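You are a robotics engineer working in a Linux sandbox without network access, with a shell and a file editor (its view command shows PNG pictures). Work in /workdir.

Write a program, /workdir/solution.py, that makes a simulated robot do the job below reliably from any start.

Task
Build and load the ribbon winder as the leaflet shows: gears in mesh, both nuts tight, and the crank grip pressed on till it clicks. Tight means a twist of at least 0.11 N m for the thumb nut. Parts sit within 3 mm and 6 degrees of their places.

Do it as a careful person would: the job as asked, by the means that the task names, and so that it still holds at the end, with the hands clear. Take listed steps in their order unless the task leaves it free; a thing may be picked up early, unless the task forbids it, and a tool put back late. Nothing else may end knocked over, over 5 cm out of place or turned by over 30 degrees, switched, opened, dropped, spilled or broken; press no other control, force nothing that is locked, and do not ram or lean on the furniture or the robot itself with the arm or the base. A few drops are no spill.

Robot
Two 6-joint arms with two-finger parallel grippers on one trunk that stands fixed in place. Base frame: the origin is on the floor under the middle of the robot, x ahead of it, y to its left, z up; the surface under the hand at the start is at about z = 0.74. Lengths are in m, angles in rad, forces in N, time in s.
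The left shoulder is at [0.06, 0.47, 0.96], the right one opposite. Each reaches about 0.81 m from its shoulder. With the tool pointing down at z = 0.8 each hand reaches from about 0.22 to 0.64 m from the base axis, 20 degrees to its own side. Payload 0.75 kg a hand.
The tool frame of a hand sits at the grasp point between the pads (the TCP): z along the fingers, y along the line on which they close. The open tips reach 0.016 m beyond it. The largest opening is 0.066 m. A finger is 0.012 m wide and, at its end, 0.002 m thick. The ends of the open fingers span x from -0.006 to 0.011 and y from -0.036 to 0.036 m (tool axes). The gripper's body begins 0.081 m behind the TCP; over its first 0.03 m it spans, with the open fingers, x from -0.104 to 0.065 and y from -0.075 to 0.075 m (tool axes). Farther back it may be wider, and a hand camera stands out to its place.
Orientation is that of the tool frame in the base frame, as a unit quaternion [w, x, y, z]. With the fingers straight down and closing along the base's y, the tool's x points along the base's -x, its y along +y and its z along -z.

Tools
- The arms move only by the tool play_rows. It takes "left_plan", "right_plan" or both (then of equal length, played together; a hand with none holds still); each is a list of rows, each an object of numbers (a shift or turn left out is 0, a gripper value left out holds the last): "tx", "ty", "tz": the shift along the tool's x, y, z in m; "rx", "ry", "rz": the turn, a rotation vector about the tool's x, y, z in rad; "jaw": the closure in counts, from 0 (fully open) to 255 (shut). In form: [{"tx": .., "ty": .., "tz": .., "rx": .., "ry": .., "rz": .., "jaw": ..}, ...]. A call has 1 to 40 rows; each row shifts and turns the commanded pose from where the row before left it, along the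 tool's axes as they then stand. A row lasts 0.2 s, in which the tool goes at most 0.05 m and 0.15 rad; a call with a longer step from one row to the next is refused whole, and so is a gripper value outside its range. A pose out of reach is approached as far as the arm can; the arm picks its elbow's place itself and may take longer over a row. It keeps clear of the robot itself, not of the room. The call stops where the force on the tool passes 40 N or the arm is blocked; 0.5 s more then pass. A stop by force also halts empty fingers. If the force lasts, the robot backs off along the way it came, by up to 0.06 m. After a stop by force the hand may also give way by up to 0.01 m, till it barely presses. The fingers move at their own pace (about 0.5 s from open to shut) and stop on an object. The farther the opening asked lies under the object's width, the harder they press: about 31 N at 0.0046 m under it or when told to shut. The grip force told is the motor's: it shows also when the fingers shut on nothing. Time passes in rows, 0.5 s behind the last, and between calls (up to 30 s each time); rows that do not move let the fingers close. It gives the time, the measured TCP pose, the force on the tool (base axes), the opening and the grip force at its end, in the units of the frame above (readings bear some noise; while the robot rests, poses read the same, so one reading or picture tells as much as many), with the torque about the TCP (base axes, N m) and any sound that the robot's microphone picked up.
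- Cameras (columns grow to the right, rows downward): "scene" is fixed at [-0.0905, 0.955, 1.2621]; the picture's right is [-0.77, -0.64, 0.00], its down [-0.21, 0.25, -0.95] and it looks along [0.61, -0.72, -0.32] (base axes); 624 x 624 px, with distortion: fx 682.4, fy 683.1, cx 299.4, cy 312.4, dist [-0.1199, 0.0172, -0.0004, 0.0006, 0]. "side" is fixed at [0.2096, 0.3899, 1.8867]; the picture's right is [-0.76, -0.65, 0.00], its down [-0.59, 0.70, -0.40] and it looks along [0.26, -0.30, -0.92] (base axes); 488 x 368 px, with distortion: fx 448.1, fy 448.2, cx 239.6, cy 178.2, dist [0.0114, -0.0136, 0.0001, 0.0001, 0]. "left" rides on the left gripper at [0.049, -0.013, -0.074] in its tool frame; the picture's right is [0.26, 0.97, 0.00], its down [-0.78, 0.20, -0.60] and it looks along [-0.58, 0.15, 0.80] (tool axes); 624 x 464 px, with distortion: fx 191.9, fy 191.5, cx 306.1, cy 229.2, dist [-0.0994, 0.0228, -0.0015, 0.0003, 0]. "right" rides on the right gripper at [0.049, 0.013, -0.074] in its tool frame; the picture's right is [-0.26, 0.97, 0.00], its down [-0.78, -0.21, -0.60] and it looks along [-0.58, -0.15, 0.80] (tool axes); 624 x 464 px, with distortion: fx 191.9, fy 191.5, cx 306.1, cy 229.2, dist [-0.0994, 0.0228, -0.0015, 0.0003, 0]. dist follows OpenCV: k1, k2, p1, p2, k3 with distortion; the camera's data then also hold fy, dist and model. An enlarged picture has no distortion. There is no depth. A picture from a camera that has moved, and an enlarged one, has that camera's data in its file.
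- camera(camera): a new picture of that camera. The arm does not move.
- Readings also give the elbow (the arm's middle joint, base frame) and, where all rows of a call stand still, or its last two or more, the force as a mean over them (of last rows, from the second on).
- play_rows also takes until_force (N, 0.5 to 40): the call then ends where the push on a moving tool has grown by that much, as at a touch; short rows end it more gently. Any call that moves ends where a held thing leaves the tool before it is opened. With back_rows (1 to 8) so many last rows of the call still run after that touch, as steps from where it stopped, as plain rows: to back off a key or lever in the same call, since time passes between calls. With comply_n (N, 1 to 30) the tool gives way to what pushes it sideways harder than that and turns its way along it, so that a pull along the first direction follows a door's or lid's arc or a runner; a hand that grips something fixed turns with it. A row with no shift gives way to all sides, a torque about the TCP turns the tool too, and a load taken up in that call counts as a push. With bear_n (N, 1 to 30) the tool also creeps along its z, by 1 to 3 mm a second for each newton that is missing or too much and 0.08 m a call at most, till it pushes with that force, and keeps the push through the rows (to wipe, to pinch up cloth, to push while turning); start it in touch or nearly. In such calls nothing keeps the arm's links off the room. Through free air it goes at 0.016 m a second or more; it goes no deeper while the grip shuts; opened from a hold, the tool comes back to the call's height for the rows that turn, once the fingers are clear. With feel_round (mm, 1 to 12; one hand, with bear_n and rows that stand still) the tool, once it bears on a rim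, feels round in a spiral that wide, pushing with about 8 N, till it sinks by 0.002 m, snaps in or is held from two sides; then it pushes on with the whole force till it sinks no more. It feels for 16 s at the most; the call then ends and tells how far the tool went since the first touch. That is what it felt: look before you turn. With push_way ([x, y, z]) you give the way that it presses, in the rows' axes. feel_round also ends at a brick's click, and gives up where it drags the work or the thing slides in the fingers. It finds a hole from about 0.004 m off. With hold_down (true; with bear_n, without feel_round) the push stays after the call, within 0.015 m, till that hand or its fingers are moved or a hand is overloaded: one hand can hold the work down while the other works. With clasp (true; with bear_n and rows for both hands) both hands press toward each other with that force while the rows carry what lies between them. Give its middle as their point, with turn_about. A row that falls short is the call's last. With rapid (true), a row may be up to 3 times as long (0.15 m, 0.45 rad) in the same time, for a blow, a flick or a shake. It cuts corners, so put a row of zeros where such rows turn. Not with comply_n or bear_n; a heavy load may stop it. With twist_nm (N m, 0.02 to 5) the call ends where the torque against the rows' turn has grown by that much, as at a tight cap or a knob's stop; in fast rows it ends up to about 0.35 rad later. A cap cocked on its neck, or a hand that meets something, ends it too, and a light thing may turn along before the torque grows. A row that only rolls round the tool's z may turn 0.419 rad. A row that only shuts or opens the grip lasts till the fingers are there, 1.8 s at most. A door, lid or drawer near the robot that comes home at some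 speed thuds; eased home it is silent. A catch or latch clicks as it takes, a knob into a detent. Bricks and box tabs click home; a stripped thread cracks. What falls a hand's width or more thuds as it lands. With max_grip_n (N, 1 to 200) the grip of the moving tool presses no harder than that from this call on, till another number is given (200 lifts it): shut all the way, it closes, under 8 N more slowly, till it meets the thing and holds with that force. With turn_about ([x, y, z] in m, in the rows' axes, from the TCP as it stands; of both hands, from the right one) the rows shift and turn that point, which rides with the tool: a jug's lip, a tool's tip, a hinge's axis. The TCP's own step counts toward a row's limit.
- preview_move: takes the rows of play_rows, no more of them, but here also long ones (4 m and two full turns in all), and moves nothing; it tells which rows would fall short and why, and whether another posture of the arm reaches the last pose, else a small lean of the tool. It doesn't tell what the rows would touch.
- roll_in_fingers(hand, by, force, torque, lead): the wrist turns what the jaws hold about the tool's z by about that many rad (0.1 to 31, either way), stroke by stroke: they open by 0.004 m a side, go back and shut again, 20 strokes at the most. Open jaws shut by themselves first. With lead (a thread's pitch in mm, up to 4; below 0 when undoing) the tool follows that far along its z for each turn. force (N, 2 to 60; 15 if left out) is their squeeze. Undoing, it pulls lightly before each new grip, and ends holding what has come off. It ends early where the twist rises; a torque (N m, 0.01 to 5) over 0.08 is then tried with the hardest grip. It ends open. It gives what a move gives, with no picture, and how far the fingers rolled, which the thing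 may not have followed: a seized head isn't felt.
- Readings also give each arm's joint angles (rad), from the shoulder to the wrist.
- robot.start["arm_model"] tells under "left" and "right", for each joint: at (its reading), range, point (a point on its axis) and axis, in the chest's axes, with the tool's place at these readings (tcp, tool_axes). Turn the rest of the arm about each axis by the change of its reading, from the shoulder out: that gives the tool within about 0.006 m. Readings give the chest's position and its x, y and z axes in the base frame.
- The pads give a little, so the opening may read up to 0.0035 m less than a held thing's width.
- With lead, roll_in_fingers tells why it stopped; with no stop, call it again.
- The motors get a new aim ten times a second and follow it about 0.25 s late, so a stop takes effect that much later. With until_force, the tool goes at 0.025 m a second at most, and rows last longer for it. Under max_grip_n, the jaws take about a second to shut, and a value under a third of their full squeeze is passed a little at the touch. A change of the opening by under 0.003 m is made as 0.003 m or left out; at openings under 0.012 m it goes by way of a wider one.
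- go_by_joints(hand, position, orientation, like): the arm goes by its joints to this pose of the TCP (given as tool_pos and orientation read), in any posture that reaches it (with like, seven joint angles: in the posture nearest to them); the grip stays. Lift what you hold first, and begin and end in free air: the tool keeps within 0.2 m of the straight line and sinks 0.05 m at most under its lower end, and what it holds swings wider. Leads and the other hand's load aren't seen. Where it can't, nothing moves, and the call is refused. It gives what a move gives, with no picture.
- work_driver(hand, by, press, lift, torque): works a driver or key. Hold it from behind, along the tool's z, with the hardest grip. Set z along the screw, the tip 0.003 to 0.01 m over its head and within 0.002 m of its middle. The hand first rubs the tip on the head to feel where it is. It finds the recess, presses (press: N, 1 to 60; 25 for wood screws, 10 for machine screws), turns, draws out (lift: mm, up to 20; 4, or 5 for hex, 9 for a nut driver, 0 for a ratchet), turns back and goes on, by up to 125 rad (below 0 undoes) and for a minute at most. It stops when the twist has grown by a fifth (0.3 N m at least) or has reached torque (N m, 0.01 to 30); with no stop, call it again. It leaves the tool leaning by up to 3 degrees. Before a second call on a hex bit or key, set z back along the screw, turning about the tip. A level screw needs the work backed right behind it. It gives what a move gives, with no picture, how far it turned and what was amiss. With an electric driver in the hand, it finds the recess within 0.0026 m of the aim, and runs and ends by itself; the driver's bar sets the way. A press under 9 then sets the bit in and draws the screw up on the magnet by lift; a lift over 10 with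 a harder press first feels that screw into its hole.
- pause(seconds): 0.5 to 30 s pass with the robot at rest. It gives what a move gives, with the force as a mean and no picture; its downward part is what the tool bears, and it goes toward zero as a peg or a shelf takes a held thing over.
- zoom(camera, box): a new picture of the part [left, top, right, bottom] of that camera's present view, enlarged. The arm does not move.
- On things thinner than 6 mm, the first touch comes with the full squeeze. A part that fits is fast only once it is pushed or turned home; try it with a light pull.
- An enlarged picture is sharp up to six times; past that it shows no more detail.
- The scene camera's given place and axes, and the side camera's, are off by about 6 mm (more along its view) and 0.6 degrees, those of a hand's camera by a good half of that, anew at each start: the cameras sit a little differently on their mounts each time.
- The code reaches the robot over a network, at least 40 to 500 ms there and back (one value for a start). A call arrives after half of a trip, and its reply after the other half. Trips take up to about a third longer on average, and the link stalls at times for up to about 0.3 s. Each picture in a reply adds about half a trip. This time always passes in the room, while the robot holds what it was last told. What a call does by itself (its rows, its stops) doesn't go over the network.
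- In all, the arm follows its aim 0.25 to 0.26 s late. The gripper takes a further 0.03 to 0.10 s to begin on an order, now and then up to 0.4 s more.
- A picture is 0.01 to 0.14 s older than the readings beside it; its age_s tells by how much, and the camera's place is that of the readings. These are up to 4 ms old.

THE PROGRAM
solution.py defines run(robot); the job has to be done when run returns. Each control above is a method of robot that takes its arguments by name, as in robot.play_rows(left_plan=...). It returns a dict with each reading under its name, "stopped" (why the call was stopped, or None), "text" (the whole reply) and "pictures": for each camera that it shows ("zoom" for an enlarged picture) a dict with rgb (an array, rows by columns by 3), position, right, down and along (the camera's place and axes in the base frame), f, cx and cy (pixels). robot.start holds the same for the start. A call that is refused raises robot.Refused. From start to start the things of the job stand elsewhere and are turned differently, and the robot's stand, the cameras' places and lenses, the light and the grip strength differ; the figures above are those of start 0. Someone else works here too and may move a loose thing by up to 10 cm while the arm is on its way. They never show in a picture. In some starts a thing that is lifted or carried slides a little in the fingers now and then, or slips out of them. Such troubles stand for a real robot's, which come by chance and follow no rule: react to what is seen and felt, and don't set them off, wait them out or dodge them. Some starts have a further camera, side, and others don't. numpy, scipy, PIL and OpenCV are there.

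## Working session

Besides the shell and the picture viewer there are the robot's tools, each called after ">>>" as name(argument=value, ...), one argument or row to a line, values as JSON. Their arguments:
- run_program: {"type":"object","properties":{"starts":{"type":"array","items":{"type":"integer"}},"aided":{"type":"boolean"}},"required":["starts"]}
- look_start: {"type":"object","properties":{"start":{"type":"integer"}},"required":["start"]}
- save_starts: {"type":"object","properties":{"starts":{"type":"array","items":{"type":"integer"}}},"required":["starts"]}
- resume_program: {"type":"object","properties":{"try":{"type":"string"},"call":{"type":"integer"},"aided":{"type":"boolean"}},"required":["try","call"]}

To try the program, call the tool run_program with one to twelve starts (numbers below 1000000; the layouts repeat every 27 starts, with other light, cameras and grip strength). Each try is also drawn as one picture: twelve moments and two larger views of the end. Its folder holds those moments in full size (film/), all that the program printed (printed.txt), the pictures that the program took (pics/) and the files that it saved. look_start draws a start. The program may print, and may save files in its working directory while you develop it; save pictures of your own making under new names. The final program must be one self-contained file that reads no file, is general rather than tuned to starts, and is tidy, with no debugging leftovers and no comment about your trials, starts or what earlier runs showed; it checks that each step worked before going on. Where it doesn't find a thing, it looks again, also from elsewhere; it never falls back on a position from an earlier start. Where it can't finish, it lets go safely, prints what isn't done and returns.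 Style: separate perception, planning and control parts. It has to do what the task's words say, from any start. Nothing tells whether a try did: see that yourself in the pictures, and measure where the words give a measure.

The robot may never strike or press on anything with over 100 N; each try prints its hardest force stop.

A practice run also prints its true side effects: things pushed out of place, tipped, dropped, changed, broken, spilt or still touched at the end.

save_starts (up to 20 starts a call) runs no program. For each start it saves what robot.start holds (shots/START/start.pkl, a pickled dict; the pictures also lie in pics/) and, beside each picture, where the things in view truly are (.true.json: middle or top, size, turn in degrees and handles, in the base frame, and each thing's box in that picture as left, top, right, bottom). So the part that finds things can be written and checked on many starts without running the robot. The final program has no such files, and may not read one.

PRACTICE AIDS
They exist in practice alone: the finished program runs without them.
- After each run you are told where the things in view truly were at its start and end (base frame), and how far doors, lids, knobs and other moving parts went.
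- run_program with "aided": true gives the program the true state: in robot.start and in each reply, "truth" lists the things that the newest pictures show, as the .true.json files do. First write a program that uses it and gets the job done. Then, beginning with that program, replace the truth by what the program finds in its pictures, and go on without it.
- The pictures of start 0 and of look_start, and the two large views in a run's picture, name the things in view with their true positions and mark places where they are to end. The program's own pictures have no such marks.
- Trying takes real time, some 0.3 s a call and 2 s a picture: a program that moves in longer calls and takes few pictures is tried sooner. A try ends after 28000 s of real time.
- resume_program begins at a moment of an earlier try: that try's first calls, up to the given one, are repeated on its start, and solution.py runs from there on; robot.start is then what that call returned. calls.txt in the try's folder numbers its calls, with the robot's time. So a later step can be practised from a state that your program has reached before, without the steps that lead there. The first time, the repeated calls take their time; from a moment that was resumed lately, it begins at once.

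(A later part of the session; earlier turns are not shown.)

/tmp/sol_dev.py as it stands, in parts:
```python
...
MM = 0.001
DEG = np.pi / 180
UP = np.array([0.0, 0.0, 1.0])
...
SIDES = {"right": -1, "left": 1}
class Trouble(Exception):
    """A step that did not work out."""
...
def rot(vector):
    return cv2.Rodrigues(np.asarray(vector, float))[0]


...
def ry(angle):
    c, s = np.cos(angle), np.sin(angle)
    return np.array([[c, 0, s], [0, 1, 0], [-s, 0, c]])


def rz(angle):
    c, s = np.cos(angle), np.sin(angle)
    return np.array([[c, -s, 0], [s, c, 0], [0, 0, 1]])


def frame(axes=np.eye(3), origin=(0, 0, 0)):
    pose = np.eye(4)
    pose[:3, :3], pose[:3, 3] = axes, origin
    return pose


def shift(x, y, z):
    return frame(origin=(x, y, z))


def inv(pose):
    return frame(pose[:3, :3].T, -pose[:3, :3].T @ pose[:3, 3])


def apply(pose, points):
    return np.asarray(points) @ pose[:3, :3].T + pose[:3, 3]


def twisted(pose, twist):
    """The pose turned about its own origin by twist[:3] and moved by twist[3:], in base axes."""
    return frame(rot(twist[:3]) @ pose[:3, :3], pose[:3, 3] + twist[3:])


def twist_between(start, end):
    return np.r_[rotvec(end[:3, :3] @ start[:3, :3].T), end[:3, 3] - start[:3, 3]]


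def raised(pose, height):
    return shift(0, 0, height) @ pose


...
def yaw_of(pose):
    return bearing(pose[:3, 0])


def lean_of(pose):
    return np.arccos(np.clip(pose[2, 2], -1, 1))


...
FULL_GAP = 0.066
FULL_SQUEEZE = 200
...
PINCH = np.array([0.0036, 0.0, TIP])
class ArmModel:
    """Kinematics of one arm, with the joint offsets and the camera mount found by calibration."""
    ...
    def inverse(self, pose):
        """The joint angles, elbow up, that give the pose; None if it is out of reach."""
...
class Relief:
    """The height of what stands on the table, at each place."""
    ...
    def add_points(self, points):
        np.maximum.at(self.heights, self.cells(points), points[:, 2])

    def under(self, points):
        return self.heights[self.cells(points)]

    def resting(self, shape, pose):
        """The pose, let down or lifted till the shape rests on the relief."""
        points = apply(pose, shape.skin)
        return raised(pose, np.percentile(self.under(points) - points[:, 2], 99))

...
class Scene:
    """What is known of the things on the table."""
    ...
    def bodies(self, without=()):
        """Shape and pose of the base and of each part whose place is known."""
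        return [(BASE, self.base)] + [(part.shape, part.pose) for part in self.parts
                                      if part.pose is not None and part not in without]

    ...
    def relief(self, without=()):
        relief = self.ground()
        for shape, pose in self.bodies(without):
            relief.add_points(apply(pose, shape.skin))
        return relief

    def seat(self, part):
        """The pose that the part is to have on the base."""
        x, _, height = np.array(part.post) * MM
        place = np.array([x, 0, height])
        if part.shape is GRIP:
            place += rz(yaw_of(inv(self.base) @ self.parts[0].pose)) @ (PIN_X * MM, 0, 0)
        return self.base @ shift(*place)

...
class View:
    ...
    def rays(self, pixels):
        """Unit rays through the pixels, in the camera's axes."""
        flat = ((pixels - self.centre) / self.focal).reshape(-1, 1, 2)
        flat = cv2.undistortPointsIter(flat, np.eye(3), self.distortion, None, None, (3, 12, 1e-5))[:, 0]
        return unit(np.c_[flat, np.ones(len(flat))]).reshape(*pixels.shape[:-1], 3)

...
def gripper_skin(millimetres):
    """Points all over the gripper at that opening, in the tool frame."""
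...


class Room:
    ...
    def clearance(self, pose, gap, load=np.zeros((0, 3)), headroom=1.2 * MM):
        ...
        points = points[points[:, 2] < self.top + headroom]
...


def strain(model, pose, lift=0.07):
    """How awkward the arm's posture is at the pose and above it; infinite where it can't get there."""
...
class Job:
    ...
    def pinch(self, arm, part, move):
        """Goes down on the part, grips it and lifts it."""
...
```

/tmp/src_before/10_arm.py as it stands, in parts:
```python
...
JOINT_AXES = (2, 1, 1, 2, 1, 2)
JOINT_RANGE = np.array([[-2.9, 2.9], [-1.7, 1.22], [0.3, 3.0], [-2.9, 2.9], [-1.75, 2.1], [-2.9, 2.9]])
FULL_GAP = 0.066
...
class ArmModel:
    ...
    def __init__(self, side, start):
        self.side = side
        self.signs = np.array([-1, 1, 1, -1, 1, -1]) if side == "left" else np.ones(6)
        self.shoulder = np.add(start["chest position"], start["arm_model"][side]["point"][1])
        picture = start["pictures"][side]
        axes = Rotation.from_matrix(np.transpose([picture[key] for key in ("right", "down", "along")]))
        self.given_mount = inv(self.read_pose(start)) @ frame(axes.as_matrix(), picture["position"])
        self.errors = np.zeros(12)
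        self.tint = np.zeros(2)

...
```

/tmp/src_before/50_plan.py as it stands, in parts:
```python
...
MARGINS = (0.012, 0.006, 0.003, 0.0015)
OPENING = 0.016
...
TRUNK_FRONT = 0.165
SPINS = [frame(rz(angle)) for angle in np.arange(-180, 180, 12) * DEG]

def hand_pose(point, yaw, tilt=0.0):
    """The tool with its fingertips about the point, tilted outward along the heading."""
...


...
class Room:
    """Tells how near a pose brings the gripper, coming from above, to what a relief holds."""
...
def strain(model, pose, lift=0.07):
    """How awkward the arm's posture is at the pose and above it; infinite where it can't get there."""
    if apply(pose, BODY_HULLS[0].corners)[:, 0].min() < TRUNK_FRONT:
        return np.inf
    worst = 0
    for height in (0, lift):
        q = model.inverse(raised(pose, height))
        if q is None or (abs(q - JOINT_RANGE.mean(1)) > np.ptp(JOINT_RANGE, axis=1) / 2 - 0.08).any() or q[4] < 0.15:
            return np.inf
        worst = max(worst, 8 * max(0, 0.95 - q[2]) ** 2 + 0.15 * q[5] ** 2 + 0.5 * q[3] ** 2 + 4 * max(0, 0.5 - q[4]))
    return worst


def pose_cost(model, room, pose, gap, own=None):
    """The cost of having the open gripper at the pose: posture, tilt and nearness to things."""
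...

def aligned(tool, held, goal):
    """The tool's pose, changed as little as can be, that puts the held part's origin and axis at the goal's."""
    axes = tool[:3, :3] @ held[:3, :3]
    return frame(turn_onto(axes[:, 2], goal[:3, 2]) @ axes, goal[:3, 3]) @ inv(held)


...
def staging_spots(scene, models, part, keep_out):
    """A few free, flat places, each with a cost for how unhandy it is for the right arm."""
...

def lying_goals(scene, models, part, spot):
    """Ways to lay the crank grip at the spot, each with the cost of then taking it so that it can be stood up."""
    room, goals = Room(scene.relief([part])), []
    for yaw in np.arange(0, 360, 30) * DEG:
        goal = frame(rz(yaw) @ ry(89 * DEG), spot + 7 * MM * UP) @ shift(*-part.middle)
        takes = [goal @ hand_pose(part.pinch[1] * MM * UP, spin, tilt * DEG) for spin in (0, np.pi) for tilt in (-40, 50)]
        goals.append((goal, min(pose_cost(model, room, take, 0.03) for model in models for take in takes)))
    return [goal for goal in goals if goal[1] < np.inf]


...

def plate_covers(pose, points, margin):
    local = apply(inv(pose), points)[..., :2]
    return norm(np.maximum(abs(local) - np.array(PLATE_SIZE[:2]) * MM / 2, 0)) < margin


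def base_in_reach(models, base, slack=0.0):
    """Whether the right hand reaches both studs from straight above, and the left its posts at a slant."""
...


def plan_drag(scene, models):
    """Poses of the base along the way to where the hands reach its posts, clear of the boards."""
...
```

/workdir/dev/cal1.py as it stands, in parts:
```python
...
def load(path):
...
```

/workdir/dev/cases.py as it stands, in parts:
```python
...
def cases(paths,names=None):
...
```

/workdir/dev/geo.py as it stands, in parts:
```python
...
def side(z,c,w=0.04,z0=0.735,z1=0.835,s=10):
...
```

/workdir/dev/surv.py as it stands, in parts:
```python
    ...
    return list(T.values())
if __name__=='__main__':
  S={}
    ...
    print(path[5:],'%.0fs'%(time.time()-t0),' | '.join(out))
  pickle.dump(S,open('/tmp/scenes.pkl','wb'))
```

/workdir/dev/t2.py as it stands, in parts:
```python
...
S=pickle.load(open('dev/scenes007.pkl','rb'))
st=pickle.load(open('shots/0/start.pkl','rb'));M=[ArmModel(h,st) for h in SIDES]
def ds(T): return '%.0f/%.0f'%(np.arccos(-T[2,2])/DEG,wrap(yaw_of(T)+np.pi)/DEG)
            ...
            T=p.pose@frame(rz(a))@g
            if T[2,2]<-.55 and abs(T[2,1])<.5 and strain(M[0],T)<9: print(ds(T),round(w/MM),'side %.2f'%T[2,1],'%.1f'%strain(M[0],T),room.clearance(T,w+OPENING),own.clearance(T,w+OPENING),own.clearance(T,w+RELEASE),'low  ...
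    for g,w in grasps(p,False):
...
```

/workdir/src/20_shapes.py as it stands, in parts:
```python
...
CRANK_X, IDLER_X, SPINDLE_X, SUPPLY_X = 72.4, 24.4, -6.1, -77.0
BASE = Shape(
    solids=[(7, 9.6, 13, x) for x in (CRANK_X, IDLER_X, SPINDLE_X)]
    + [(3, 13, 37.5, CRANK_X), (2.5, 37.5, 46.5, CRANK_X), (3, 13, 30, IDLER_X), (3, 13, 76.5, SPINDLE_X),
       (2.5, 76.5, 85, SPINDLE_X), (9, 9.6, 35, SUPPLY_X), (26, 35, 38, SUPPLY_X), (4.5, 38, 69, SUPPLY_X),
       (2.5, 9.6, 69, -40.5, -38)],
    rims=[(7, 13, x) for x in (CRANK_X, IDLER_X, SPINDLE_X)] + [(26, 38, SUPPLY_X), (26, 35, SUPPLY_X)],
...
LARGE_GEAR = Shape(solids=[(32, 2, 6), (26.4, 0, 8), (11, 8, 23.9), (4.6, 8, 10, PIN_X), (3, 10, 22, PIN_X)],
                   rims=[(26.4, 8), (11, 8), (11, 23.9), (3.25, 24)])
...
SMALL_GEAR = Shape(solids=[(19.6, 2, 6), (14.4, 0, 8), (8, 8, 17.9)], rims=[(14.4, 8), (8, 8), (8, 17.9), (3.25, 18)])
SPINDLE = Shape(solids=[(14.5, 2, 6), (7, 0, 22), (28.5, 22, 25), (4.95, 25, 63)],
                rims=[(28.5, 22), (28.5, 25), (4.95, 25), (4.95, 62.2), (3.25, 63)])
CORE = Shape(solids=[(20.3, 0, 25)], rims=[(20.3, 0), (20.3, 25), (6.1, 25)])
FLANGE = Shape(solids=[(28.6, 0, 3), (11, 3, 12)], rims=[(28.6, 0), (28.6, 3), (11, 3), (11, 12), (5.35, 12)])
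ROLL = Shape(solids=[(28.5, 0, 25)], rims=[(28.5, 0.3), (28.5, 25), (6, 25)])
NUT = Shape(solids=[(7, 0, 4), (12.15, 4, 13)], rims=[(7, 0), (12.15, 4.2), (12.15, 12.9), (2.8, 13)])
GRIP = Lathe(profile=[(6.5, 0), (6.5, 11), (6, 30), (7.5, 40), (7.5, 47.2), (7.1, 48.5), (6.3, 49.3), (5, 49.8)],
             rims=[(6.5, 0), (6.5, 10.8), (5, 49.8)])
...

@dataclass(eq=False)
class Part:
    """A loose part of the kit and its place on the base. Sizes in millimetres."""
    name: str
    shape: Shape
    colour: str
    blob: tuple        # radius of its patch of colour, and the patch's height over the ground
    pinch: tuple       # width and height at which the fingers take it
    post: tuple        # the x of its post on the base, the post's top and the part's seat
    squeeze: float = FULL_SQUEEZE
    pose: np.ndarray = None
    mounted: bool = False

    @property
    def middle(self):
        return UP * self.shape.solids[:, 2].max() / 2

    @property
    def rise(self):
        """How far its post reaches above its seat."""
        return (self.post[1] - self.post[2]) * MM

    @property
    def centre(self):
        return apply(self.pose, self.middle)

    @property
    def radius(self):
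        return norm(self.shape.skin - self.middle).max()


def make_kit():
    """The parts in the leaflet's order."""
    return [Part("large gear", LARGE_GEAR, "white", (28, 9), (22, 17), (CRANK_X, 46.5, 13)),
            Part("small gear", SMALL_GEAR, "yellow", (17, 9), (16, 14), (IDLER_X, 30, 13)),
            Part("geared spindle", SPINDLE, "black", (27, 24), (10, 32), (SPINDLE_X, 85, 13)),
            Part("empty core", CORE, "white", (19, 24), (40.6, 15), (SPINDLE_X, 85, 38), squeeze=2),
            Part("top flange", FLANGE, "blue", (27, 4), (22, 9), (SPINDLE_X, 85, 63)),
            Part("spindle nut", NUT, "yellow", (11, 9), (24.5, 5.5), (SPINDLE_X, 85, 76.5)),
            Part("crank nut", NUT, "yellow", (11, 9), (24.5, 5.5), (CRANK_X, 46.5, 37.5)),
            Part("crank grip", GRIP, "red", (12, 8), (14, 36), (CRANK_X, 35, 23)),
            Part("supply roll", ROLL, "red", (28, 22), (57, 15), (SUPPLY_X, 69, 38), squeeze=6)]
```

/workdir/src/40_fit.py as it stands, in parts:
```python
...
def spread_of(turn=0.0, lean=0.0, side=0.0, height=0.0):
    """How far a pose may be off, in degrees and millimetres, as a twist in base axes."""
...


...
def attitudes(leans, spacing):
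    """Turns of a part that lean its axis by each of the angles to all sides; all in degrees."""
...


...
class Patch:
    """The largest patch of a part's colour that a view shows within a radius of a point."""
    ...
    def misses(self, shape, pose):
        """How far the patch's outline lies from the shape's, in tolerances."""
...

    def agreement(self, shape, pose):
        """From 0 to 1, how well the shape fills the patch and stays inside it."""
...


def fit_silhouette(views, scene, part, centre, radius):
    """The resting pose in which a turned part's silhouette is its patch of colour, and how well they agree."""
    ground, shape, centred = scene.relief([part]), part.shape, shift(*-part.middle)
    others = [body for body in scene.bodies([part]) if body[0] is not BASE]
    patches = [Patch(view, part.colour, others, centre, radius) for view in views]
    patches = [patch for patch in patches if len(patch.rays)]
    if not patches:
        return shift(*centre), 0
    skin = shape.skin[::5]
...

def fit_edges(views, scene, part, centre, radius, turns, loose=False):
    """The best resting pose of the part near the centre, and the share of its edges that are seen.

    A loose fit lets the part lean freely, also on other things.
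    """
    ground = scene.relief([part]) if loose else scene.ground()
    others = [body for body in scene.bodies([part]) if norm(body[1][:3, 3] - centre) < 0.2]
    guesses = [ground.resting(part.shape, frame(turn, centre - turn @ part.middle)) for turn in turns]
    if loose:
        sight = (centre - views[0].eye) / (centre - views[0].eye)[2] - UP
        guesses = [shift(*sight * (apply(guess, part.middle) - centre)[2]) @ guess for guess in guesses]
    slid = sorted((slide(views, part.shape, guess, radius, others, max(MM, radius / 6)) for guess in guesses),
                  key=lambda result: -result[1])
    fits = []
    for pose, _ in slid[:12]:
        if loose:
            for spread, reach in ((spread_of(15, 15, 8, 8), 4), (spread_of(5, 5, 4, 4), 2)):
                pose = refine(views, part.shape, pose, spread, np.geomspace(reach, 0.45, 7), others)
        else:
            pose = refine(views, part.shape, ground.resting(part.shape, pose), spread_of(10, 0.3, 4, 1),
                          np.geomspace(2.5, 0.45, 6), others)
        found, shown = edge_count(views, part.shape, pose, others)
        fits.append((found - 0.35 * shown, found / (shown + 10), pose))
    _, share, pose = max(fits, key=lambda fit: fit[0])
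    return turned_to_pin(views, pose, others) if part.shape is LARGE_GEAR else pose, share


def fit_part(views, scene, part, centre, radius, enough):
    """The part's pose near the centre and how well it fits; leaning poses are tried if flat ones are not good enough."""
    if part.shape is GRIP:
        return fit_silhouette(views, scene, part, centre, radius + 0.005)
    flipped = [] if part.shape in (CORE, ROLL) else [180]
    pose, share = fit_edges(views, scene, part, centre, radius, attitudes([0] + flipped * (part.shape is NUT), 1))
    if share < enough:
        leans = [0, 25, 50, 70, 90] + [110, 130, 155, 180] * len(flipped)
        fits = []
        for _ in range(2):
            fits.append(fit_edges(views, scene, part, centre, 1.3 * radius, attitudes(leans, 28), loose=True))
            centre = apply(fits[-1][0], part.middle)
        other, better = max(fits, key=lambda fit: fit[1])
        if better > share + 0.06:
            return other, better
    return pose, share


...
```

```bash
cd /workdir; python - <<'E'
p='src/40_fit.py';s=open(p).read()
a=s.index('def fit_silhouette');b=s.index('def fit_edges(')
s=s[:a]+'''def fit_silhouette(view, scene, part, centre, radius):
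    """The resting pose in which a turned part's silhouette is its patch of colour, and how well they agree."""
    ground, shape, centred = scene.relief([part]), part.shape, shift(*-part.middle)
    patch = Patch(view, part.colour, [body for body in scene.bodies([part]) if body[0] is not BASE], centre, radius)
    if not len(patch.rays):
        return shift(*centre), 0
    skin = shape.skin[::5]
    halves = skin[:, 2] < part.middle[2], skin[:, 2] >= part.middle[2]

    def errors(twist, start, weights):
        pose = twisted(start, twist) @ centred
        points = apply(pose, skin)
        first, second = ((points[half, 2] - ground.under(points[half])).min() / MM for half in halves)
        unpropped = (first - second) * (abs(pose[2, 2]) < 0.85)
        return np.r_[patch.misses(shape, pose), np.repeat([min(first, second), unpropped], weights)]

    sight = patch.rays.mean(0)
    middles = [view.eye + sight * (scene.table + height * MM - view.eye[2]) / sight[2] for height in (7, 14, 21, 28)]
    starts = [frame(turn, middle) for turn in attitudes((0, 65, 89, 115), 30) for middle in middles]
    starts = sorted(starts, key=lambda start: np.minimum(abs(errors(np.zeros(6), start, 1)), 12).sum())[:3]
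    poses = []
    for start in starts + [start @ frame(ry(np.pi)) for start in starts]:
        twist = np.zeros(6)
        for loss, scale, weights in (("soft_l1", 3, 2), ("cauchy", 1.5, (4, 20))):
            twist = optimize.least_squares(errors, twist, args=(start, weights), loss=loss, f_scale=scale,
                                           x_scale=spread_of(1, 1, 0.4, 0.4), max_nfev=12).x
        poses.append(twisted(start, twist) @ centred)
    return max(((pose, patch.agreement(shape, pose)) for pose in poses), key=lambda fit: fit[1])


'''+s[b:]
s=s.replace("return fit_silhouette(views, scene","return fit_silhouette(views[0], scene")
open(p,'w').write(s)

p='src/50_plan.py';s=open(p).read()
a=s.index('@dataclass\nclass Move');b=s.index('def aligned(')
s=s[:a]+'''@dataclass
class Take:
    """How one arm takes a part."""
    cost: float
    model: ArmModel
    pose: np.ndarray       # the tool's
    grasp: np.ndarray      # the tool's pose in the part's frame, once the fingers are shut
    width: float
    opening: float


@dataclass
class Move:
    """How a part is taken, and the pose in which it is put down."""
    cost: float
    take: Take
    goal: np.ndarray
    staging: bool = False

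    @property
    def put(self):
        return self.goal @ self.take.grasp


def grasps(part, coaxial):
    """Ways to pinch a part, each as the tool's pose in the part's frame, the width pinched and a cost."""
    width, height = np.array(part.pinch) * MM
    if coaxial:
        return [(hand_pose((-PINCH[0], 0, height - 1.5 * MM), 0), width, 0)]
    tilts = range(0, 51, 10) if lean_of(part.pose) < 10 * DEG else range(-180, 180, 10)
    if part.shape is not GRIP:
        places = [(height, 1.5, 0)] + [(8.5 * MM, depth, 1) for depth in (4, 1.5)] * (part.shape is NUT)
        return [(hand_pose(height * UP, 0, tilt * DEG) @ shift(0, 0, depth * MM), width, cost)
                for height, depth, cost in places for tilt in tilts]
    depths = np.interp(np.abs(np.abs(tilts) - 90), (0, 20, 50), (4.8, 3.7, 2.4)) * MM
    across = frame(rot((np.pi / 2, 0, 0)), part.middle)
    return ([(hand_pose(height * MM * UP, 0, tilt * DEG) @ shift(0, 0, depth), width * MM, cost)
             for width, height, cost in ((*part.pinch, 0), (12.4, 23, 1)) for tilt, depth in zip(tilts, depths)]
            + [(across @ hand_pose(-3 * MM * UP, yaw), 2 * part.middle[2], 1) for yaw in (0, np.pi)])


def plan_takes(scene, models, part, coaxial=False, skew=0):
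    """The ways to take a part, cheapest first. With a skew, the closing fingers swing it round by that angle."""
    sunk = np.clip((scene.ground().resting(part.shape, part.pose) - part.pose)[2, 3], 0, 3 * MM)
    pose, alone = raised(part.pose, sunk), Relief(0)
    alone.add_points(apply(pose, part.shape.skin))
    room, own = Room(scene.relief([part])), Room(alone, MARGINS[-1:])
    takes = []
    for model, (grasp, width, extra) in itertools.product(models, grasps(part, coaxial)):
        opening = (width + 0.01 * abs(np.sin(skew))) / np.cos(skew) + OPENING
        if opening > FULL_GAP + OPENING:
            continue
        pinched = shift(*PINCH)
        tools = [twisted(pose @ spin @ grasp @ pinched, np.r_[skew * UP, 0, 0, 0]) @ inv(pinched) for spin in SPINS]
        cost, tool = min(((pose_cost(model, room, tool, opening, own), tool) for tool in tools), key=lambda way: way[0])
        if cost < np.inf:
            takes.append(Take(cost + extra, model, raised(tool, -sunk), grasp, width, opening))
    return sorted(takes, key=lambda take: take.cost)


def cheapest_put(model, room, grasp, gap, goals):
    """The cost and the part's pose for the best of the goals, each a pose with a cost of its own."""
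    poses = [(goal @ spin, extra) for goal, extra in goals for spin in SPINS]
    return min(((extra + pose_cost(model, room, pose @ grasp, gap), pose) for pose, extra in poses),
               key=lambda put: put[0], default=(np.inf, None))


def plan_move(room, takes, goals):
    """The cheapest way to bring a part to one of the goals by one of the takes, or None."""
    best = Move(np.inf, None, None)
    for take in takes:
        if take.cost + min((extra for _, extra in goals), default=np.inf) < best.cost:
            cost, goal = cheapest_put(take.model, room, take.grasp, take.width + OPENING, goals)
            best = min(best, Move(take.cost + cost, take, goal), key=lambda move: move.cost)
    return best if best.take else None


def plan_put(scene, model, part, held, width, tiers):
    """The tool's pose and the part's for bringing a held part to a goal of the first list that has one in reach."""
    room = Room(scene.relief([part]))
    for goals in tiers:
        cost, goal = cheapest_put(model, room, inv(held), width + OPENING, goals)
        if cost < np.inf:
            return goal @ inv(held), goal
    raise Trouble(f"the {part.name} cannot be put down as it is held")


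'''+s[b:]
a=s.index('def lying_goals');b=s.index('def plate_covers')
s=s[:a]+'''def staging_tiers(scene, models, part, keep_out):
    """Lists of goals on free places: upright, then leaning so that the part falls upright, then on its side.

    A goal on its side also costs what it then takes to pick the part up for standing it up.
    """
    spots, ground, room = staging_spots(scene, models, part, keep_out), scene.ground(), Room(scene.relief([part]))

    def leaning(lean, some):
        return [(ground.resting(part.shape, frame(turn, spot) @ shift(*-part.middle)), cost)
                for turn in attitudes([lean], 30) for spot, cost in some]

    def next_cost(goal):
        tools = [goal @ hand_pose(part.pinch[1] * MM * UP, spin, tilt * DEG) for spin in (0, np.pi) for tilt in (-40, 50)]
        return min(pose_cost(model, room, tool, part.pinch[0] * MM + OPENING) for model in models for tool in tools)

    yield leaning(0, spots[:3])
    yield leaning(0, spots[3:])
    for lean in range(20, part.rights_from + 1, 15):
        yield leaning(lean, spots[:2])
    if part.shape in (GRIP, NUT):
        for some in (spots[:2], spots[2:6]):
            yield [(goal, cost + next_cost(goal)) for goal, cost in leaning(89, some)]


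def plan_staging(scene, models, part, keep_out):
    """A move that leaves the part handier than it is, or None."""
    room = Room(scene.relief([part]))
    for skews in [(0,), (25, -25), (50, -50)] if part.shape is GRIP else [(0,)]:
        takes = [take for skew in skews for take in plan_takes(scene, models, part, skew=skew * DEG)]
        for goals in staging_tiers(scene, models, part, keep_out) if takes else ():
            move = plan_move(room, takes, goals)
            if move:
                move.staging = True
                return move
    return None


def plan_fetch(scene, models, part):
    """The move that brings the part to its seat or, failing that, to a handier place; None if there is neither."""
    takes = plan_takes(scene, models, part, part.shape is NUT)
    return (plan_move(Room(scene.relief([part])), takes, [(scene.seat(part), 0)])
            or plan_staging(scene, models, part, nowhere))


def nowhere(points, margin):
    return np.zeros(len(points), bool)


'''+s[b:]
open(p,'w').write(s)

p='src/20_shapes.py';s=open(p).read()
s=s.replace('''    squeeze: float = FULL_SQUEEZE
''','''    rights_from: int   # the lean, in degrees, from which it falls upright
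    squeeze: float = FULL_SQUEEZE
''')
a=s.index('    return [Part("large gear"')
s=s[:a]+'''    return [Part("large gear", LARGE_GEAR, "white", (28, 9), (22, 17), (CRANK_X, 46.5, 13), 65),
            Part("small gear", SMALL_GEAR, "yellow", (17, 9), (16, 14), (IDLER_X, 30, 13), 65),
            Part("geared spindle", SPINDLE, "black", (27, 24), (10, 32), (SPINDLE_X, 85, 13), 0),
            Part("empty core", CORE, "white", (19, 24), (40.6, 15), (SPINDLE_X, 85, 38), 50, squeeze=2),
            Part("top flange", FLANGE, "blue", (27, 4), (22, 9), (SPINDLE_X, 85, 63), 80),
            Part("spindle nut", NUT, "yellow", (11, 9), (24.5, 5.5), (SPINDLE_X, 85, 76.5), 50),
            Part("crank nut", NUT, "yellow", (11, 9), (24.5, 5.5), (CRANK_X, 46.5, 37.5), 50),
            Part("crank grip", GRIP, "red", (12, 8), (14, 36), (CRANK_X, 35, 23), 0),
            Part("supply roll", ROLL, "red", (28, 22), (57, 15), (SUPPLY_X, 69, 38), 50, squeeze=6)]
'''
open(p,'w').write(s)
E
cat > dev/t.py <<'E'
from surv import *
S=pickle.load(open('/tmp/scenes.pkl','rb'))
st=pickle.load(open('shots/0/start.pkl','rb'));M=[ArmModel(h,st) for h in SIDES]
def scene(k):
    poses,base,P=S[k];sc=Scene(poses[:2],base)
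    for p,T in zip(sc.parts,P): p.pose=T
    if not base_in_reach(M,sc.base,.02): sc.base=plan_drag(sc,M)[-1]
    for p in sc.parts[:5]: p.pose,p.mounted=sc.seat(p),True
    return sc
def ds(m,p):
    if m is None: return 'NONE'
    T=m.take.pose;d=twist_between(p.pose,T@inv(m.take.grasp))
    return '%s t%.0f s%.0f w%.0f o%.0f c%.1f>%s'%(m.take.model.side[0],np.arccos(-T[2,2])/DEG,np.arcsin(T[2,1])/DEG,m.take.width/MM,m.take.opening/MM,m.cost,'l%.0f'%(lean_of(m.goal)/DEG) if m.staging else 'seat')
def chain(sc,p):
    out=[];t0=time.time()
    for i in range(5):
        m=plan_fetch(sc,M,p);out.append(ds(m,p))
        if m is None or not m.staging: break
        p.pose=m.goal if lean_of(m.goal)>85*DEG else sc.ground().resting(p.shape,shift(*m.goal[:3,3]))
    return ' ; '.join(out)+' %.0fs'%(time.time()-t0)
if __name__=='__main__':
    K=pickle.load(open('/tmp/gripcases.pkl','rb'))
    for path,n,v,sc,p,a,t in K:
        if n in(432,412):
            old=sc.parts;sc.parts=make_kit()
            for q,o in zip(sc.parts,old): q.pose,q.mounted=o.pose,o.mounted
            p=sc.parts[7];p.pose=fit_silhouette(v,sc,p,apply(a[3],p.middle),.02)[0];print(path,chain(sc,p))
    for path,n,v,sc,p,a,t in pickle.load(open('/tmp/cases.pkl','rb')):
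        if (path[4:],n) in(('start7',347),('start6',333)):
            old=sc.parts;i=old.index(p);sc.parts=make_kit()
            for q,o in zip(sc.parts,old): q.pose,q.mounted=o.pose,o.mounted
            p=sc.parts[i];p.pose=fit_part([v],sc,p,apply(a[3],p.middle),.009,.6)[0];print(path,chain(sc,p))
    for xy in((.676,-.114),(.719,-.366),(.70,-.06)):
        for az in range(0,360,30):
            sc=scene(3);p=sc.parts[7];p.pose=sc.ground().resting(GRIP,frame(rz(az*DEG)@ry(89*DEG),(*xy,.75))@shift(*-p.middle));print(xy,az,'z%.0f'%(p.centre[2]/MM),chain(sc,p))
E
cp dev/t.py dev/plans.py; python dev/t.py
```

```text
035_start2 NONE 2s
035_start4 NONE 2s
035_start6 NONE 3s
035_start7 NONE 0s
(0.676, -0.114) 0 z746 NONE 1s
(0.676, -0.114) 30 z746 NONE 1s
(0.676, -0.114) 60 z746 NONE 1s
(0.676, -0.114) 90 z746 NONE 2s
(0.676, -0.114) 120 z746 NONE 1s
(0.676, -0.114) 150 z746 r t49 s-0 w14 o50 c3.9>l0 ; r t0 s0 w14 o30 c0.8>seat 2s
(0.676, -0.114) 180 z746 r t49 s-0 w14 o50 c3.5>l0 ; r t0 s0 w14 o30 c0.8>seat 2s
(0.676, -0.114) 210 z746 r t39 s-0 w14 o30 c2.7>seat 0s
(0.676, -0.114) 240 z746 r t49 s-0 w14 o50 c3.5>l0 ; r t0 s0 w14 o30 c0.8>seat 2s
(0.676, -0.114) 270 z746 r t49 s-0 w14 o50 c3.9>l0 ; r t0 s0 w14 o30 c0.8>seat 2s
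(0.676, -0.114) 300 z746 NONE 1s
(0.676, -0.114) 330 z746 NONE 2s
(0.719, -0.366) 0 z746 r t31 s0 w14 o30 c4.2>l89 ; r t39 s0 w14 o30 c3.3>seat 3s
(0.719, -0.366) 30 z746 r t31 s0 w14 o30 c4.4>l89 ; r t39 s0 w14 o30 c3.3>seat 4s
(0.719, -0.366) 60 z746 r t31 s0 w14 o36 c4.4>l89 ; r t39 s0 w14 o30 c3.3>seat 3s
(0.719, -0.366) 90 z746 NONE 2s
(0.719, -0.366) 120 z746 r t39 s-0 w14 o50 c3.1>l0 ; r t0 s0 w14 o30 c0.8>seat 4s
(0.719, -0.366) 150 z746 r t39 s-0 w14 o30 c3.5>seat 0s
(0.719, -0.366) 180 z746 r t39 s-0 w14 o30 c3.4>seat 0s
(0.719, -0.366) 210 z746 r t39 s-0 w14 o30 c3.4>seat 1s
(0.719, -0.366) 240 z746 r t39 s-0 w14 o50 c3.4>l0 ; r t0 s0 w14 o30 c0.8>seat 4s
(0.719, -0.366) 270 z746 r t39 s-0 w14 o50 c3.5>l0 ; r t0 s0 w14 o30 c0.8>seat 4s
(0.719, -0.366) 300 z746 NONE 2s
(0.719, -0.366) 330 z746 r t41 s0 w12 o28 c6.4>l89 ; r t39 s0 w14 o30 c3.4>seat 3s
(0.7, -0.06) 0 z746 NONE 2s
(0.7, -0.06) 30 z746 NONE 2s
(0.7, -0.06) 60 z746 NONE 2s
(0.7, -0.06) 90 z746 NONE 2s
(0.7, -0.06) 120 z746 NONE 2s
(0.7, -0.06) 150 z746 NONE 2s
(0.7, -0.06) 180 z746 NONE 2s
(0.7, -0.06) 210 z746 NONE 2s
(0.7, -0.06) 240 z746 NONE 2s
(0.7, -0.06) 270 z746 NONE 2s
(0.7, -0.06) 300 z746 NONE 2s
(0.7, -0.06) 330 z746 NONE 2s
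```

```bash
cd /workdir; cat > dev/t.py <<'E'
from plans import *
def why(sc,p,skew=0):
    alone=Relief(0);alone.add_points(apply(p.pose,p.shape.skin));room,own=Room(sc.relief([p])),Room(alone,MARGINS[-1:])
    for g,w,e in grasps(p,False):
        o=(w+.01*abs(np.sin(skew)))/np.cos(skew)+OPENING
        for spin in SPINS:
            T=twisted(p.pose@spin@g@shift(*PINCH),np.r_[skew*UP,0,0,0])@shift(*-PINCH);s=strain(M[0],T)
            if T[2,2]<-.55 and abs(T[2,1])<.15 and M[0].inverse(T) is not None:
                print('t%.0f side%.0f w%.0f'%(np.arccos(-T[2,2])/DEG,np.arcsin(T[2,1])/DEG,w/MM),'strain %.1f'%s,room.clearance(T,o),own.clearance(T,o),own.clearance(T,o-8*MM),'low %.1f'%((apply(T,gripper_skin(30))[:,2].min()-sc.table)/MM),M[0].inverse(T))
sc=scene(3);p=sc.parts[7];print(sc.boards[0][:3,3],yaw_of(sc.boards[0])/DEG)
for xy,az in(((.676,-.114),30),((.70,-.06),210)):
    p.pose=sc.ground().resting(GRIP,frame(rz(az*DEG)@ry(89*DEG),(*xy,.75))@shift(*-p.middle));print(xy,az);why(sc,p)
for path,n,v,sc,p,a,t in pickle.load(open('/tmp/cases.pkl','rb')):
    if (path[4:],n) in(('start7',347),('start6',333)):
        old=sc.parts;i=old.index(p);sc.parts=make_kit()
        for q,o in zip(sc.parts,old): q.pose,q.mounted=o.pose,o.mounted
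        p=sc.parts[i];p.pose=fit_part([v],sc,p,apply(a[3],p.middle),.009,.6)[0];print(path,p.centre,len(plan_takes(sc,M,p)))
        if n==347: why(sc,p)
E
python dev/t.py
```

```text
[ 0.54 -0.38  0.74] 1.190949991445913
(0.676, -0.114) 30
t51 side-0 w14 strain inf 0 0.0015 0.0015 low -21.3 [ 0.52  1.14  0.97 -0.    0.14 -3.14]
t41 side-0 w14 strain inf 0.006 0.0015 0.0015 low 1.7 [ 0.52  1.2   0.75 -0.    0.48 -3.14]
t41 side0 w14 strain inf 0.012 0.0015 0.0015 low 1.6 [ 0.52  1.22  0.69 -0.    0.52  0.  ]
t51 side0 w14 strain inf 0.012 0.0015 0.0015 low 1.6 [ 0.52  1.14  0.94 -0.    0.17  0.  ]
t51 side-0 w12 strain inf 0 0.0015 0.0015 low -21.5 [ 0.52  1.09  1.08 -0.    0.08 -3.14]
t41 side-0 w12 strain inf 0 0.0015 0.0015 low 1.5 [ 0.52  1.13  0.89 -0.    0.41 -3.14]
t31 side-0 w12 strain inf 0.012 0.0015 0.0015 low 1.5 [ 0.52  1.27  0.52 -0.    0.81 -3.14]
t31 side0 w12 strain inf 0.012 0.0015 0.0015 low 1.4 [ 0.52  1.35  0.35 -0.    0.9   0.  ]
t41 side0 w12 strain inf 0.012 0.0015 0.0015 low 1.4 [ 0.52  1.15  0.84 -0.    0.44  0.  ]
t51 side0 w12 strain inf 0.012 0.0015 0.0015 low 1.4 [ 0.52  1.09  1.05 -0.    0.11  0.  ]
(0.7, -0.06) 210
t49 side-0 w14 strain inf 0.012 0.0015 0.0015 low 1.7 [ 0.58  1.31  0.58 -0.11  0.41  0.14]
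t49 side0 w14 strain inf 0 0.0015 0.0015 low -16.3 [ 0.58  1.28  0.64 -0.13  0.36 -2.98]
t49 side0 w12 strain inf 0 0.0015 0.0015 low -16.6 [ 0.58  1.42  0.36 -0.09  0.51 -3.02]
035_start6 [ 0.42 -0.03  0.75] 26
035_start7 [ 0.69 -0.19  0.75] 0
t57 side-2 w24 strain 1.5 0 0.0015 0.0015 low -33.4 [ 0.56  1.06  1.18 -1.58  0.48 -1.17]
t47 side-2 w24 strain 1.1 0 0.0015 0.0015 low -8.8 [ 0.54  1.05  1.08 -0.98  0.47 -1.77]
t47 side8 w24 strain inf 0 0.0015 0.0015 low -17.3 [ 0.6   1.17  0.84 -0.94  0.79 -1.86]
t37 side-2 w24 strain 0.9 0 0.0015 0.0015 low 5.8 [ 0.51  1.09  0.91 -0.51  0.63 -2.24]
t38 side8 w24 strain inf 0 0.0015 0.0015 low 4.2 [ 0.57  1.26  0.57 -0.62  0.97 -2.18]
t27 side-2 w24 strain inf 0 0.0015 0.0015 low 6.4 [ 0.48  1.21  0.6  -0.25  0.93 -2.5 ]
t27 side2 w24 strain inf 0 0.0015 0.0015 low 6.4 [ 0.47  1.25  0.49 -0.24  0.99  0.62]
t38 side-8 w24 strain inf 0 0.0015 0.0015 low 4.1 [ 0.56  1.29  0.49 -0.6   1.01  0.92]
t37 side2 w24 strain 0.3 0 0.0015 0.0015 low 5.8 [ 0.5   1.1   0.86 -0.49  0.66  0.87]
t47 side-8 w24 strain inf 0 0.0015 0.0015 low 3.6 [ 0.59  1.18  0.8  -0.92  0.8   1.25]
t47 side2 w24 strain 0.8 0 0.0015 0.0015 low 5.3 [ 0.53  1.06  1.05 -0.94  0.48  1.33]
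t57 side2 w24 strain 1.9 0 0.0015 0.0015 low 1.2 [ 0.56  1.06  1.17 -1.54  0.47  1.93]
t57 side-2 w24 strain 1.5 0 0.0015 0.0015 low -33.0 [ 0.56  1.07  1.16 -1.55  0.47 -1.21]
t47 side-2 w24 strain 1.0 0 0.0015 0.0015 low -8.7 [ 0.53  1.07  1.05 -0.96  0.48 -1.8 ]
t47 side8 w24 strain inf 0 0.0015 0 low -17.2 [ 0.59  1.19  0.8  -0.93  0.79 -1.88]
t37 side-2 w24 strain 1.0 0 0.0015 0.0015 low 5.6 [ 0.5   1.11  0.87 -0.5   0.65 -2.26]
t38 side8 w24 strain inf 0 0.0015 0 low 4.0 [ 0.56  1.28  0.52 -0.61  0.99 -2.2 ]
t27 side-2 w24 strain inf 0 0.0015 0.0015 low 5.9 [ 0.48  1.23  0.54 -0.24  0.96 -2.51]
t27 side2 w24 strain inf 0 0.0015 0.0015 low 5.9 [ 0.47  1.29  0.41 -0.23  1.02  0.6 ]
t38 side-8 w24 strain inf 0 0.0015 0 low 3.9 [ 0.56  1.33  0.41 -0.59  1.04  0.89]
t37 side2 w24 strain 0.3 0 0.0015 0.0015 low 5.5 [ 0.5   1.12  0.83 -0.47  0.67  0.85]
t47 side-8 w24 strain inf 0 0.0015 0 low 3.7 [ 0.59  1.2   0.76 -0.9   0.81  1.22]
t47 side2 w24 strain 0.7 0 0.0015 0.0015 low 5.3 [ 0.53  1.07  1.03 -0.92  0.49  1.3 ]
t57 side2 w24 strain 1.8 0 0.0015 0.0015 low 1.6 [ 0.55  1.07  1.14 -1.52  0.47  1.89]
t57 side-2 w24 strain 1.5 0 0.0015 0.0015 low -31.6 [ 0.56  1.06  1.17 -1.56  0.48 -1.19]
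t47 side-2 w24 strain 1.0 0 0.0015 0.0015 low -7.0 [ 0.53  1.06  1.07 -0.97  0.48 -1.79]
t47 side8 w24 strain inf 0 0.0015 0.0015 low -15.5 [ 0.59  1.18  0.82 -0.93  0.79 -1.87]
t37 side-2 w24 strain 0.9 0 0.0015 0.0015 low 7.6 [ 0.51  1.1   0.89 -0.5   0.64 -2.25]
t38 side8 w24 strain inf 0 0.0015 0.0015 low 5.9 [ 0.57  1.27  0.54 -0.62  0.99 -2.19]
t27 side-2 w24 strain inf 0 0.0015 0.0015 low 8.2 [ 0.48  1.22  0.56 -0.24  0.95 -2.51]
t27 side2 w24 strain inf 0 0.0015 0.0015 low 8.1 [ 0.47  1.27  0.44 -0.23  1.01  0.61]
t38 side-8 w24 strain inf 0 0.0015 0.0015 low 5.9 [ 0.56  1.31  0.44 -0.59  1.03  0.9 ]
t37 side2 w24 strain 0.3 0 0.0015 0.0015 low 7.5 [ 0.5   1.11  0.84 -0.48  0.67  0.86]
t47 side-8 w24 strain inf 0 0.0015 0.0015 low 5.4 [ 0.59  1.19  0.78 -0.91  0.81  1.23]
t47 side2 w24 strain 0.7 0 0.0015 0.0015 low 7.1 [ 0.53  1.06  1.04 -0.93  0.49  1.31]
t57 side2 w24 strain 1.8 0 0.0015 0.0015 low 3.0 [ 0.55  1.06  1.16 -1.52  0.47  1.9 ]
```

```bash
cd /workdir; python - <<'E'
import pickle
st=pickle.load(open('shots/0/start.pkl','rb'));print(st['arm_model']['right']['range'])
p='src/50_plan.py';s=open(p).read()
s=s.replace('''        if q is None or (abs(q - JOINT_RANGE.mean(1)) > np.ptp(JOINT_RANGE, axis=1) / 2 - 0.08).any() or q[4] < 0.15:
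            return np.inf
        worst = max(worst, 8 * max(0, 0.95 - q[2]) ** 2 + 0.15 * q[5] ** 2 + 0.5 * q[3] ** 2 + 4 * max(0, 0.5 - q[4]))''','''        if q is None or (q < USED_RANGE[:, 0]).any() or (q > USED_RANGE[:, 1]).any():
            return np.inf
        worst = max(worst, 8 * max(0, 0.95 - q[2]) ** 2 + 0.15 * q[5] ** 2 + 0.5 * q[3] ** 2 + 4 * max(0, 0.5 - q[4])
                    + 20 * max(0, q[1] - 1.12))''')
s=s.replace('''    tilts = range(0, 51, 10) if lean_of(part.pose) < 10 * DEG else range(-180, 180, 10)
''','''    tilts = [0, 10, 20, 30, 40, 45, 50] if lean_of(part.pose) < 10 * DEG else range(-180, 180, 5)
''')
s=s.replace("[(8.5 * MM, depth, 1) for depth in (4, 1.5)] * (part.shape is NUT)","[(8.5 * MM, 4, 1), (11 * MM, 4, 2)] * (part.shape is NUT)")
s=s.replace('''def plan_takes(scene, models, part, coaxial=False, skew=0):
    """The ways to take a part, cheapest first. With a skew, the closing fingers swing it round by that angle."""
    sunk = np.clip((scene.ground().resting(part.shape, part.pose) - part.pose)[2, 3], 0, 3 * MM)
''','''def plan_takes(scene, models, part, coaxial=False, skew=0, slack=0):
    """The ways to take a part, cheapest first.

    With a skew, the closing fingers swing it round by that angle. They may come to rest the slack too high.
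    """
    sunk = slack + np.clip((scene.ground().resting(part.shape, part.pose) - part.pose)[2, 3], 0, 3 * MM)
''')
s=s.replace('''    for skews in [(0,), (25, -25), (50, -50)] if part.shape is GRIP else [(0,)]:
        takes = [take for skew in skews for take in plan_takes(scene, models, part, skew=skew * DEG)]
''','''    skews = [(0,), (20, -20), (40, -40), (55, -55)] if part.shape is GRIP else [(0,)]
    for slack, some in itertools.product((0, 2.5 * MM), skews):
        takes = [take for skew in some for take in plan_takes(scene, models, part, False, skew * DEG, slack)]
''')
s=s.replace('''            yield [(goal, cost + next_cost(goal)) for goal, cost in leaning(89, some)]
''','''            yield [(goal, cost + next_cost(goal)) for goal, cost in leaning(89, some)]
    for lean in range(105, 181, 15):
        yield leaning(lean, spots[:2])
''')
s=s.replace('''then on its side.

    A goal''','''then on its side,
    then further over.

    A goal''')
open(p,'w').write(s)
p='src/10_arm.py';s=open(p).read()
s=s.replace("JOINT_RANGE = np.array([[-2.9, 2.9], [-1.7, 1.22], [0.3, 3.0], [-2.9, 2.9], [-1.75, 2.1], [-2.9, 2.9]])","USED_RANGE = np.array([[-2.82, 2.82], [-1.62, 1.2], [0.38, 2.92], [-2.82, 2.82], [0.15, 2.02], [-2.82, 2.82]])")
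open(p,'w').write(s)
E
grep -n JOINT_RANGE src/*; sed -i "s/for xy in((.676,-.114),(.719,-.366),(.70,-.06))/for xy in((.676,-.114),(.719,-.366))/" dev/plans.py; python dev/plans.py
```

```text
[[-3.05433, 3.05433], [-1.81514, 1.22173], [0.0, 0.0], [0.03491, 3.10669], [-3.05433, 3.05433], [-1.8326, 2.19911], [-3.05433, 3.05433]]
035_start2 NONE 7s
035_start4 r t47 s-1 w14 o30 c6.6>l89 ; r t54 s-0 w14 o30 c3.5>seat 3s
035_start6 r t45 s-0 w24 o40 c5.5>l89 ; r t49 s-0 w24 o40 c3.9>l0 ; r t0 s0 w24 o40 c0.8>seat 9s
035_start7 r t37 s2 w24 o40 c7.6>l35 ; r t0 s0 w24 o40 c0.8>seat 1s
(0.676, -0.114) 0 z746 r t46 s0 w14 o35 c7.0>l89 ; r t39 s0 w14 o30 c3.4>seat 3s
(0.676, -0.114) 30 z746 r t41 s0 w12 o28 c6.6>l89 ; r t39 s0 w14 o30 c3.4>seat 3s
(0.676, -0.114) 60 z746 r t46 s0 w14 o35 c6.9>l89 ; r t39 s0 w14 o30 c3.4>seat 3s
(0.676, -0.114) 90 z746 r t42 s1 w50 o73 c4.7>l89 ; r t39 s-0 w14 o30 c3.3>seat 7s
(0.676, -0.114) 120 z746 r t42 s1 w50 o66 c4.6>l89 ; r t39 s-0 w14 o30 c3.3>seat 8s
(0.676, -0.114) 150 z746 r t49 s-0 w14 o43 c3.6>l0 ; r t0 s0 w14 o30 c0.8>seat 6s
(0.676, -0.114) 180 z746 r t49 s-0 w14 o30 c4.5>seat 1s
(0.676, -0.114) 210 z746 r t39 s-0 w14 o30 c2.7>seat 1s
(0.676, -0.114) 240 z746 r t49 s-0 w14 o30 c4.4>seat 1s
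(0.676, -0.114) 270 z746 r t49 s-0 w14 o43 c3.6>l0 ; r t0 s0 w14 o30 c0.8>seat 5s
(0.676, -0.114) 300 z746 r t42 s-1 w50 o66 c5.2>l89 ; r t44 s0 w14 o30 c3.5>seat 7s
(0.676, -0.114) 330 z746 r t42 s-1 w50 o73 c5.3>l89 ; r t44 s0 w14 o30 c3.5>seat 8s
(0.719, -0.366) 0 z746 r t31 s0 w14 o30 c4.2>l89 ; r t39 s0 w14 o30 c3.3>seat 5s
(0.719, -0.366) 30 z746 r t36 s0 w14 o30 c4.6>l89 ; r t39 s0 w14 o30 c3.3>seat 6s
(0.719, -0.366) 60 z746 r t36 s-0 w14 o35 c4.8>l89 ; r t44 s0 w14 o30 c3.5>seat 6s
(0.719, -0.366) 90 z746 r t44 s-0 w14 o55 c4.7>l0 ; r t0 s0 w14 o30 c0.8>seat 7s
(0.719, -0.366) 120 z746 r t44 s-0 w14 o35 c5.5>l0 ; r t0 s0 w14 o30 c0.8>seat 4s
(0.719, -0.366) 150 z746 r t39 s-0 w14 o30 c3.5>seat 1s
(0.719, -0.366) 180 z746 r t39 s-0 w14 o30 c3.4>seat 1s
(0.719, -0.366) 210 z746 r t34 s-0 w14 o30 c3.4>seat 1s
(0.719, -0.366) 240 z746 r t34 s-0 w14 o35 c3.5>l0 ; r t0 s0 w14 o30 c0.8>seat 4s
(0.719, -0.366) 270 z746 r t44 s-0 w14 o43 c3.7>l0 ; r t0 s0 w14 o30 c0.8>seat 4s
(0.719, -0.366) 300 z746 r t30 s-1 w50 o66 c4.2>l89 ; r t44 s0 w14 o30 c3.5>seat 6s
(0.719, -0.366) 330 z746 r t36 s-0 w12 o28 c5.9>l89 ; r t39 s0 w14 o30 c3.4>seat 3s
```

```bash
cd /workdir; python - <<'E'
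p='src/50_plan.py';s=open(p).read()
a=s.index('def grasps(');b=s.index('def cheapest_put(')
s=s[:a]+'''def grasps(part, staging):
    """Ways to pinch a part, each as the tool's pose in the part's frame, the width pinched and a cost."""
    if part.shape is NUT and not staging:
        return [(hand_pose((-PINCH[0], 0, (part.pinch[1] - 1.5) * MM), 0), part.pinch[0] * MM, 0)]
    tilts = [0, 10, 20, 30, 40, 45, 50] if lean_of(part.pose) < 10 * DEG else range(-180, 180, 5)
    ways = []
    for cost, (width, height) in enumerate([part.pinch] + SPARE_PINCHES.get(part.shape, []) * staging):
        for tilt in tilts:
            depth = 4 if cost else 1.5
            if part.shape is GRIP:
                depth = np.interp(abs(abs(tilt) - 90), (0, 20, 50), (4.8, 3.7, 2.4))
            ways.append((hand_pose(height * MM * UP, 0, tilt * DEG) @ shift(0, 0, depth * MM), width * MM, cost))
    if part.shape is GRIP and staging:
        across = frame(rot((np.pi / 2, 0, 0)), part.middle)
        ways += [(across @ hand_pose(-3 * MM * UP, yaw), 2 * part.middle[2], 1) for yaw in (0, np.pi)]
    return ways


def plan_takes(scene, models, part, staging, skew=0, slack=0):
    """The ways to take a part, cheapest first.

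    With a skew, the closing fingers swing it round by that angle. They may come to rest the slack too high.
    """
    sunk = slack + np.clip((scene.ground().resting(part.shape, part.pose) - part.pose)[2, 3], 0, 3 * MM)
    pose, alone = raised(part.pose, sunk), Relief(0)
    alone.add_points(apply(pose, part.shape.skin))
    room, own = Room(scene.relief([part])), Room(alone, MARGINS[-1:])
    takes = []
    for grasp, width, extra in grasps(part, staging):
        opening = (width + 0.01 * abs(np.sin(skew))) / np.cos(skew) + OPENING
        tips = [pose @ spin @ grasp @ shift(*PINCH) for spin in SPINS]
        tools = [frame(rz(skew) @ tip[:3, :3], tip[:3, 3]) @ shift(*-PINCH) for tip in tips]
        for model in models if opening < FULL_GAP or not skew else ():
            costs = [pose_cost(model, room, tool, opening, own) for tool in tools]
            if min(costs) < np.inf:
                takes.append(Take(min(costs) + extra, model, raised(tools[np.argmin(costs)], -sunk), grasp, width, opening))
    return sorted(takes, key=lambda take: take.cost)


'''+s[b:]
s=s.replace("plan_takes(scene, models, part, False, skew * DEG, slack)","plan_takes(scene, models, part, True, skew * DEG, slack)")
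s=s.replace("plan_takes(scene, models, part, part.shape is NUT)","plan_takes(scene, models, part, False)")
s=s.replace('''SPINS = [''','''SPARE_PINCHES = {NUT: [(24.5, 8.5), (24.5, 11)], GRIP: [(12.4, 23), (13, 10)], SMALL_GEAR: [(38, 4)],
                 SPINDLE: [(57, 23.5)], FLANGE: [(57, 1.5)]}
SPINS = [''')
open(p,'w').write(s)
E
sed -i "s/for xy in((.676,-.114),(.719,-.366))/for xy in((.676,-.114),)/" dev/plans.py; python dev/plans.py
```

```text
035_start2 r t43 s-11 w13 o41 c7.7>l105 ; r t5 s-0 w14 o30 c4.0>l89 ; r t39 s0 w14 o30 c3.7>seat 8s
035_start4 r t47 s-1 w14 o30 c6.6>l89 ; r t54 s-0 w14 o30 c3.5>seat 1s
035_start6 r t45 s-0 w24 o40 c5.5>l89 ; r t49 s-0 w24 o40 c3.9>l0 ; r t0 s0 w24 o40 c0.8>seat 7s
035_start7 r t37 s2 w24 o40 c7.6>l35 ; r t0 s0 w24 o40 c0.8>seat 1s
(0.676, -0.114) 0 z746 r t46 s0 w14 o35 c7.0>l89 ; r t39 s0 w14 o30 c3.4>seat 2s
(0.676, -0.114) 30 z746 r t41 s0 w12 o28 c6.6>l89 ; r t39 s0 w14 o30 c3.4>seat 1s
(0.676, -0.114) 60 z746 r t46 s0 w14 o35 c6.9>l89 ; r t39 s0 w14 o30 c3.4>seat 2s
(0.676, -0.114) 90 z746 r t36 s-0 w13 o41 c9.0>l89 ; r t39 s0 w14 o30 c3.4>seat 5s
(0.676, -0.114) 120 z746 r t42 s1 w50 o66 c4.6>l89 ; r t39 s-0 w14 o30 c3.3>seat 3s
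(0.676, -0.114) 150 z746 r t49 s-0 w14 o43 c3.6>l0 ; r t0 s0 w14 o30 c0.8>seat 2s
(0.676, -0.114) 180 z746 r t49 s-0 w14 o30 c4.5>seat 0s
(0.676, -0.114) 210 z746 r t39 s-0 w14 o30 c2.7>seat 0s
(0.676, -0.114) 240 z746 r t49 s-0 w14 o30 c4.4>seat 0s
(0.676, -0.114) 270 z746 r t49 s-0 w14 o43 c3.6>l0 ; r t0 s0 w14 o30 c0.8>seat 2s
(0.676, -0.114) 300 z746 r t42 s-1 w50 o66 c5.2>l89 ; r t44 s0 w14 o30 c3.5>seat 3s
(0.676, -0.114) 330 z746 r t46 s0 w13 o41 c5.6>l105 ; r t10 s0 w14 o30 c3.1>l89 ; r t39 s0 w14 o30 c3.3>seat 9s
```

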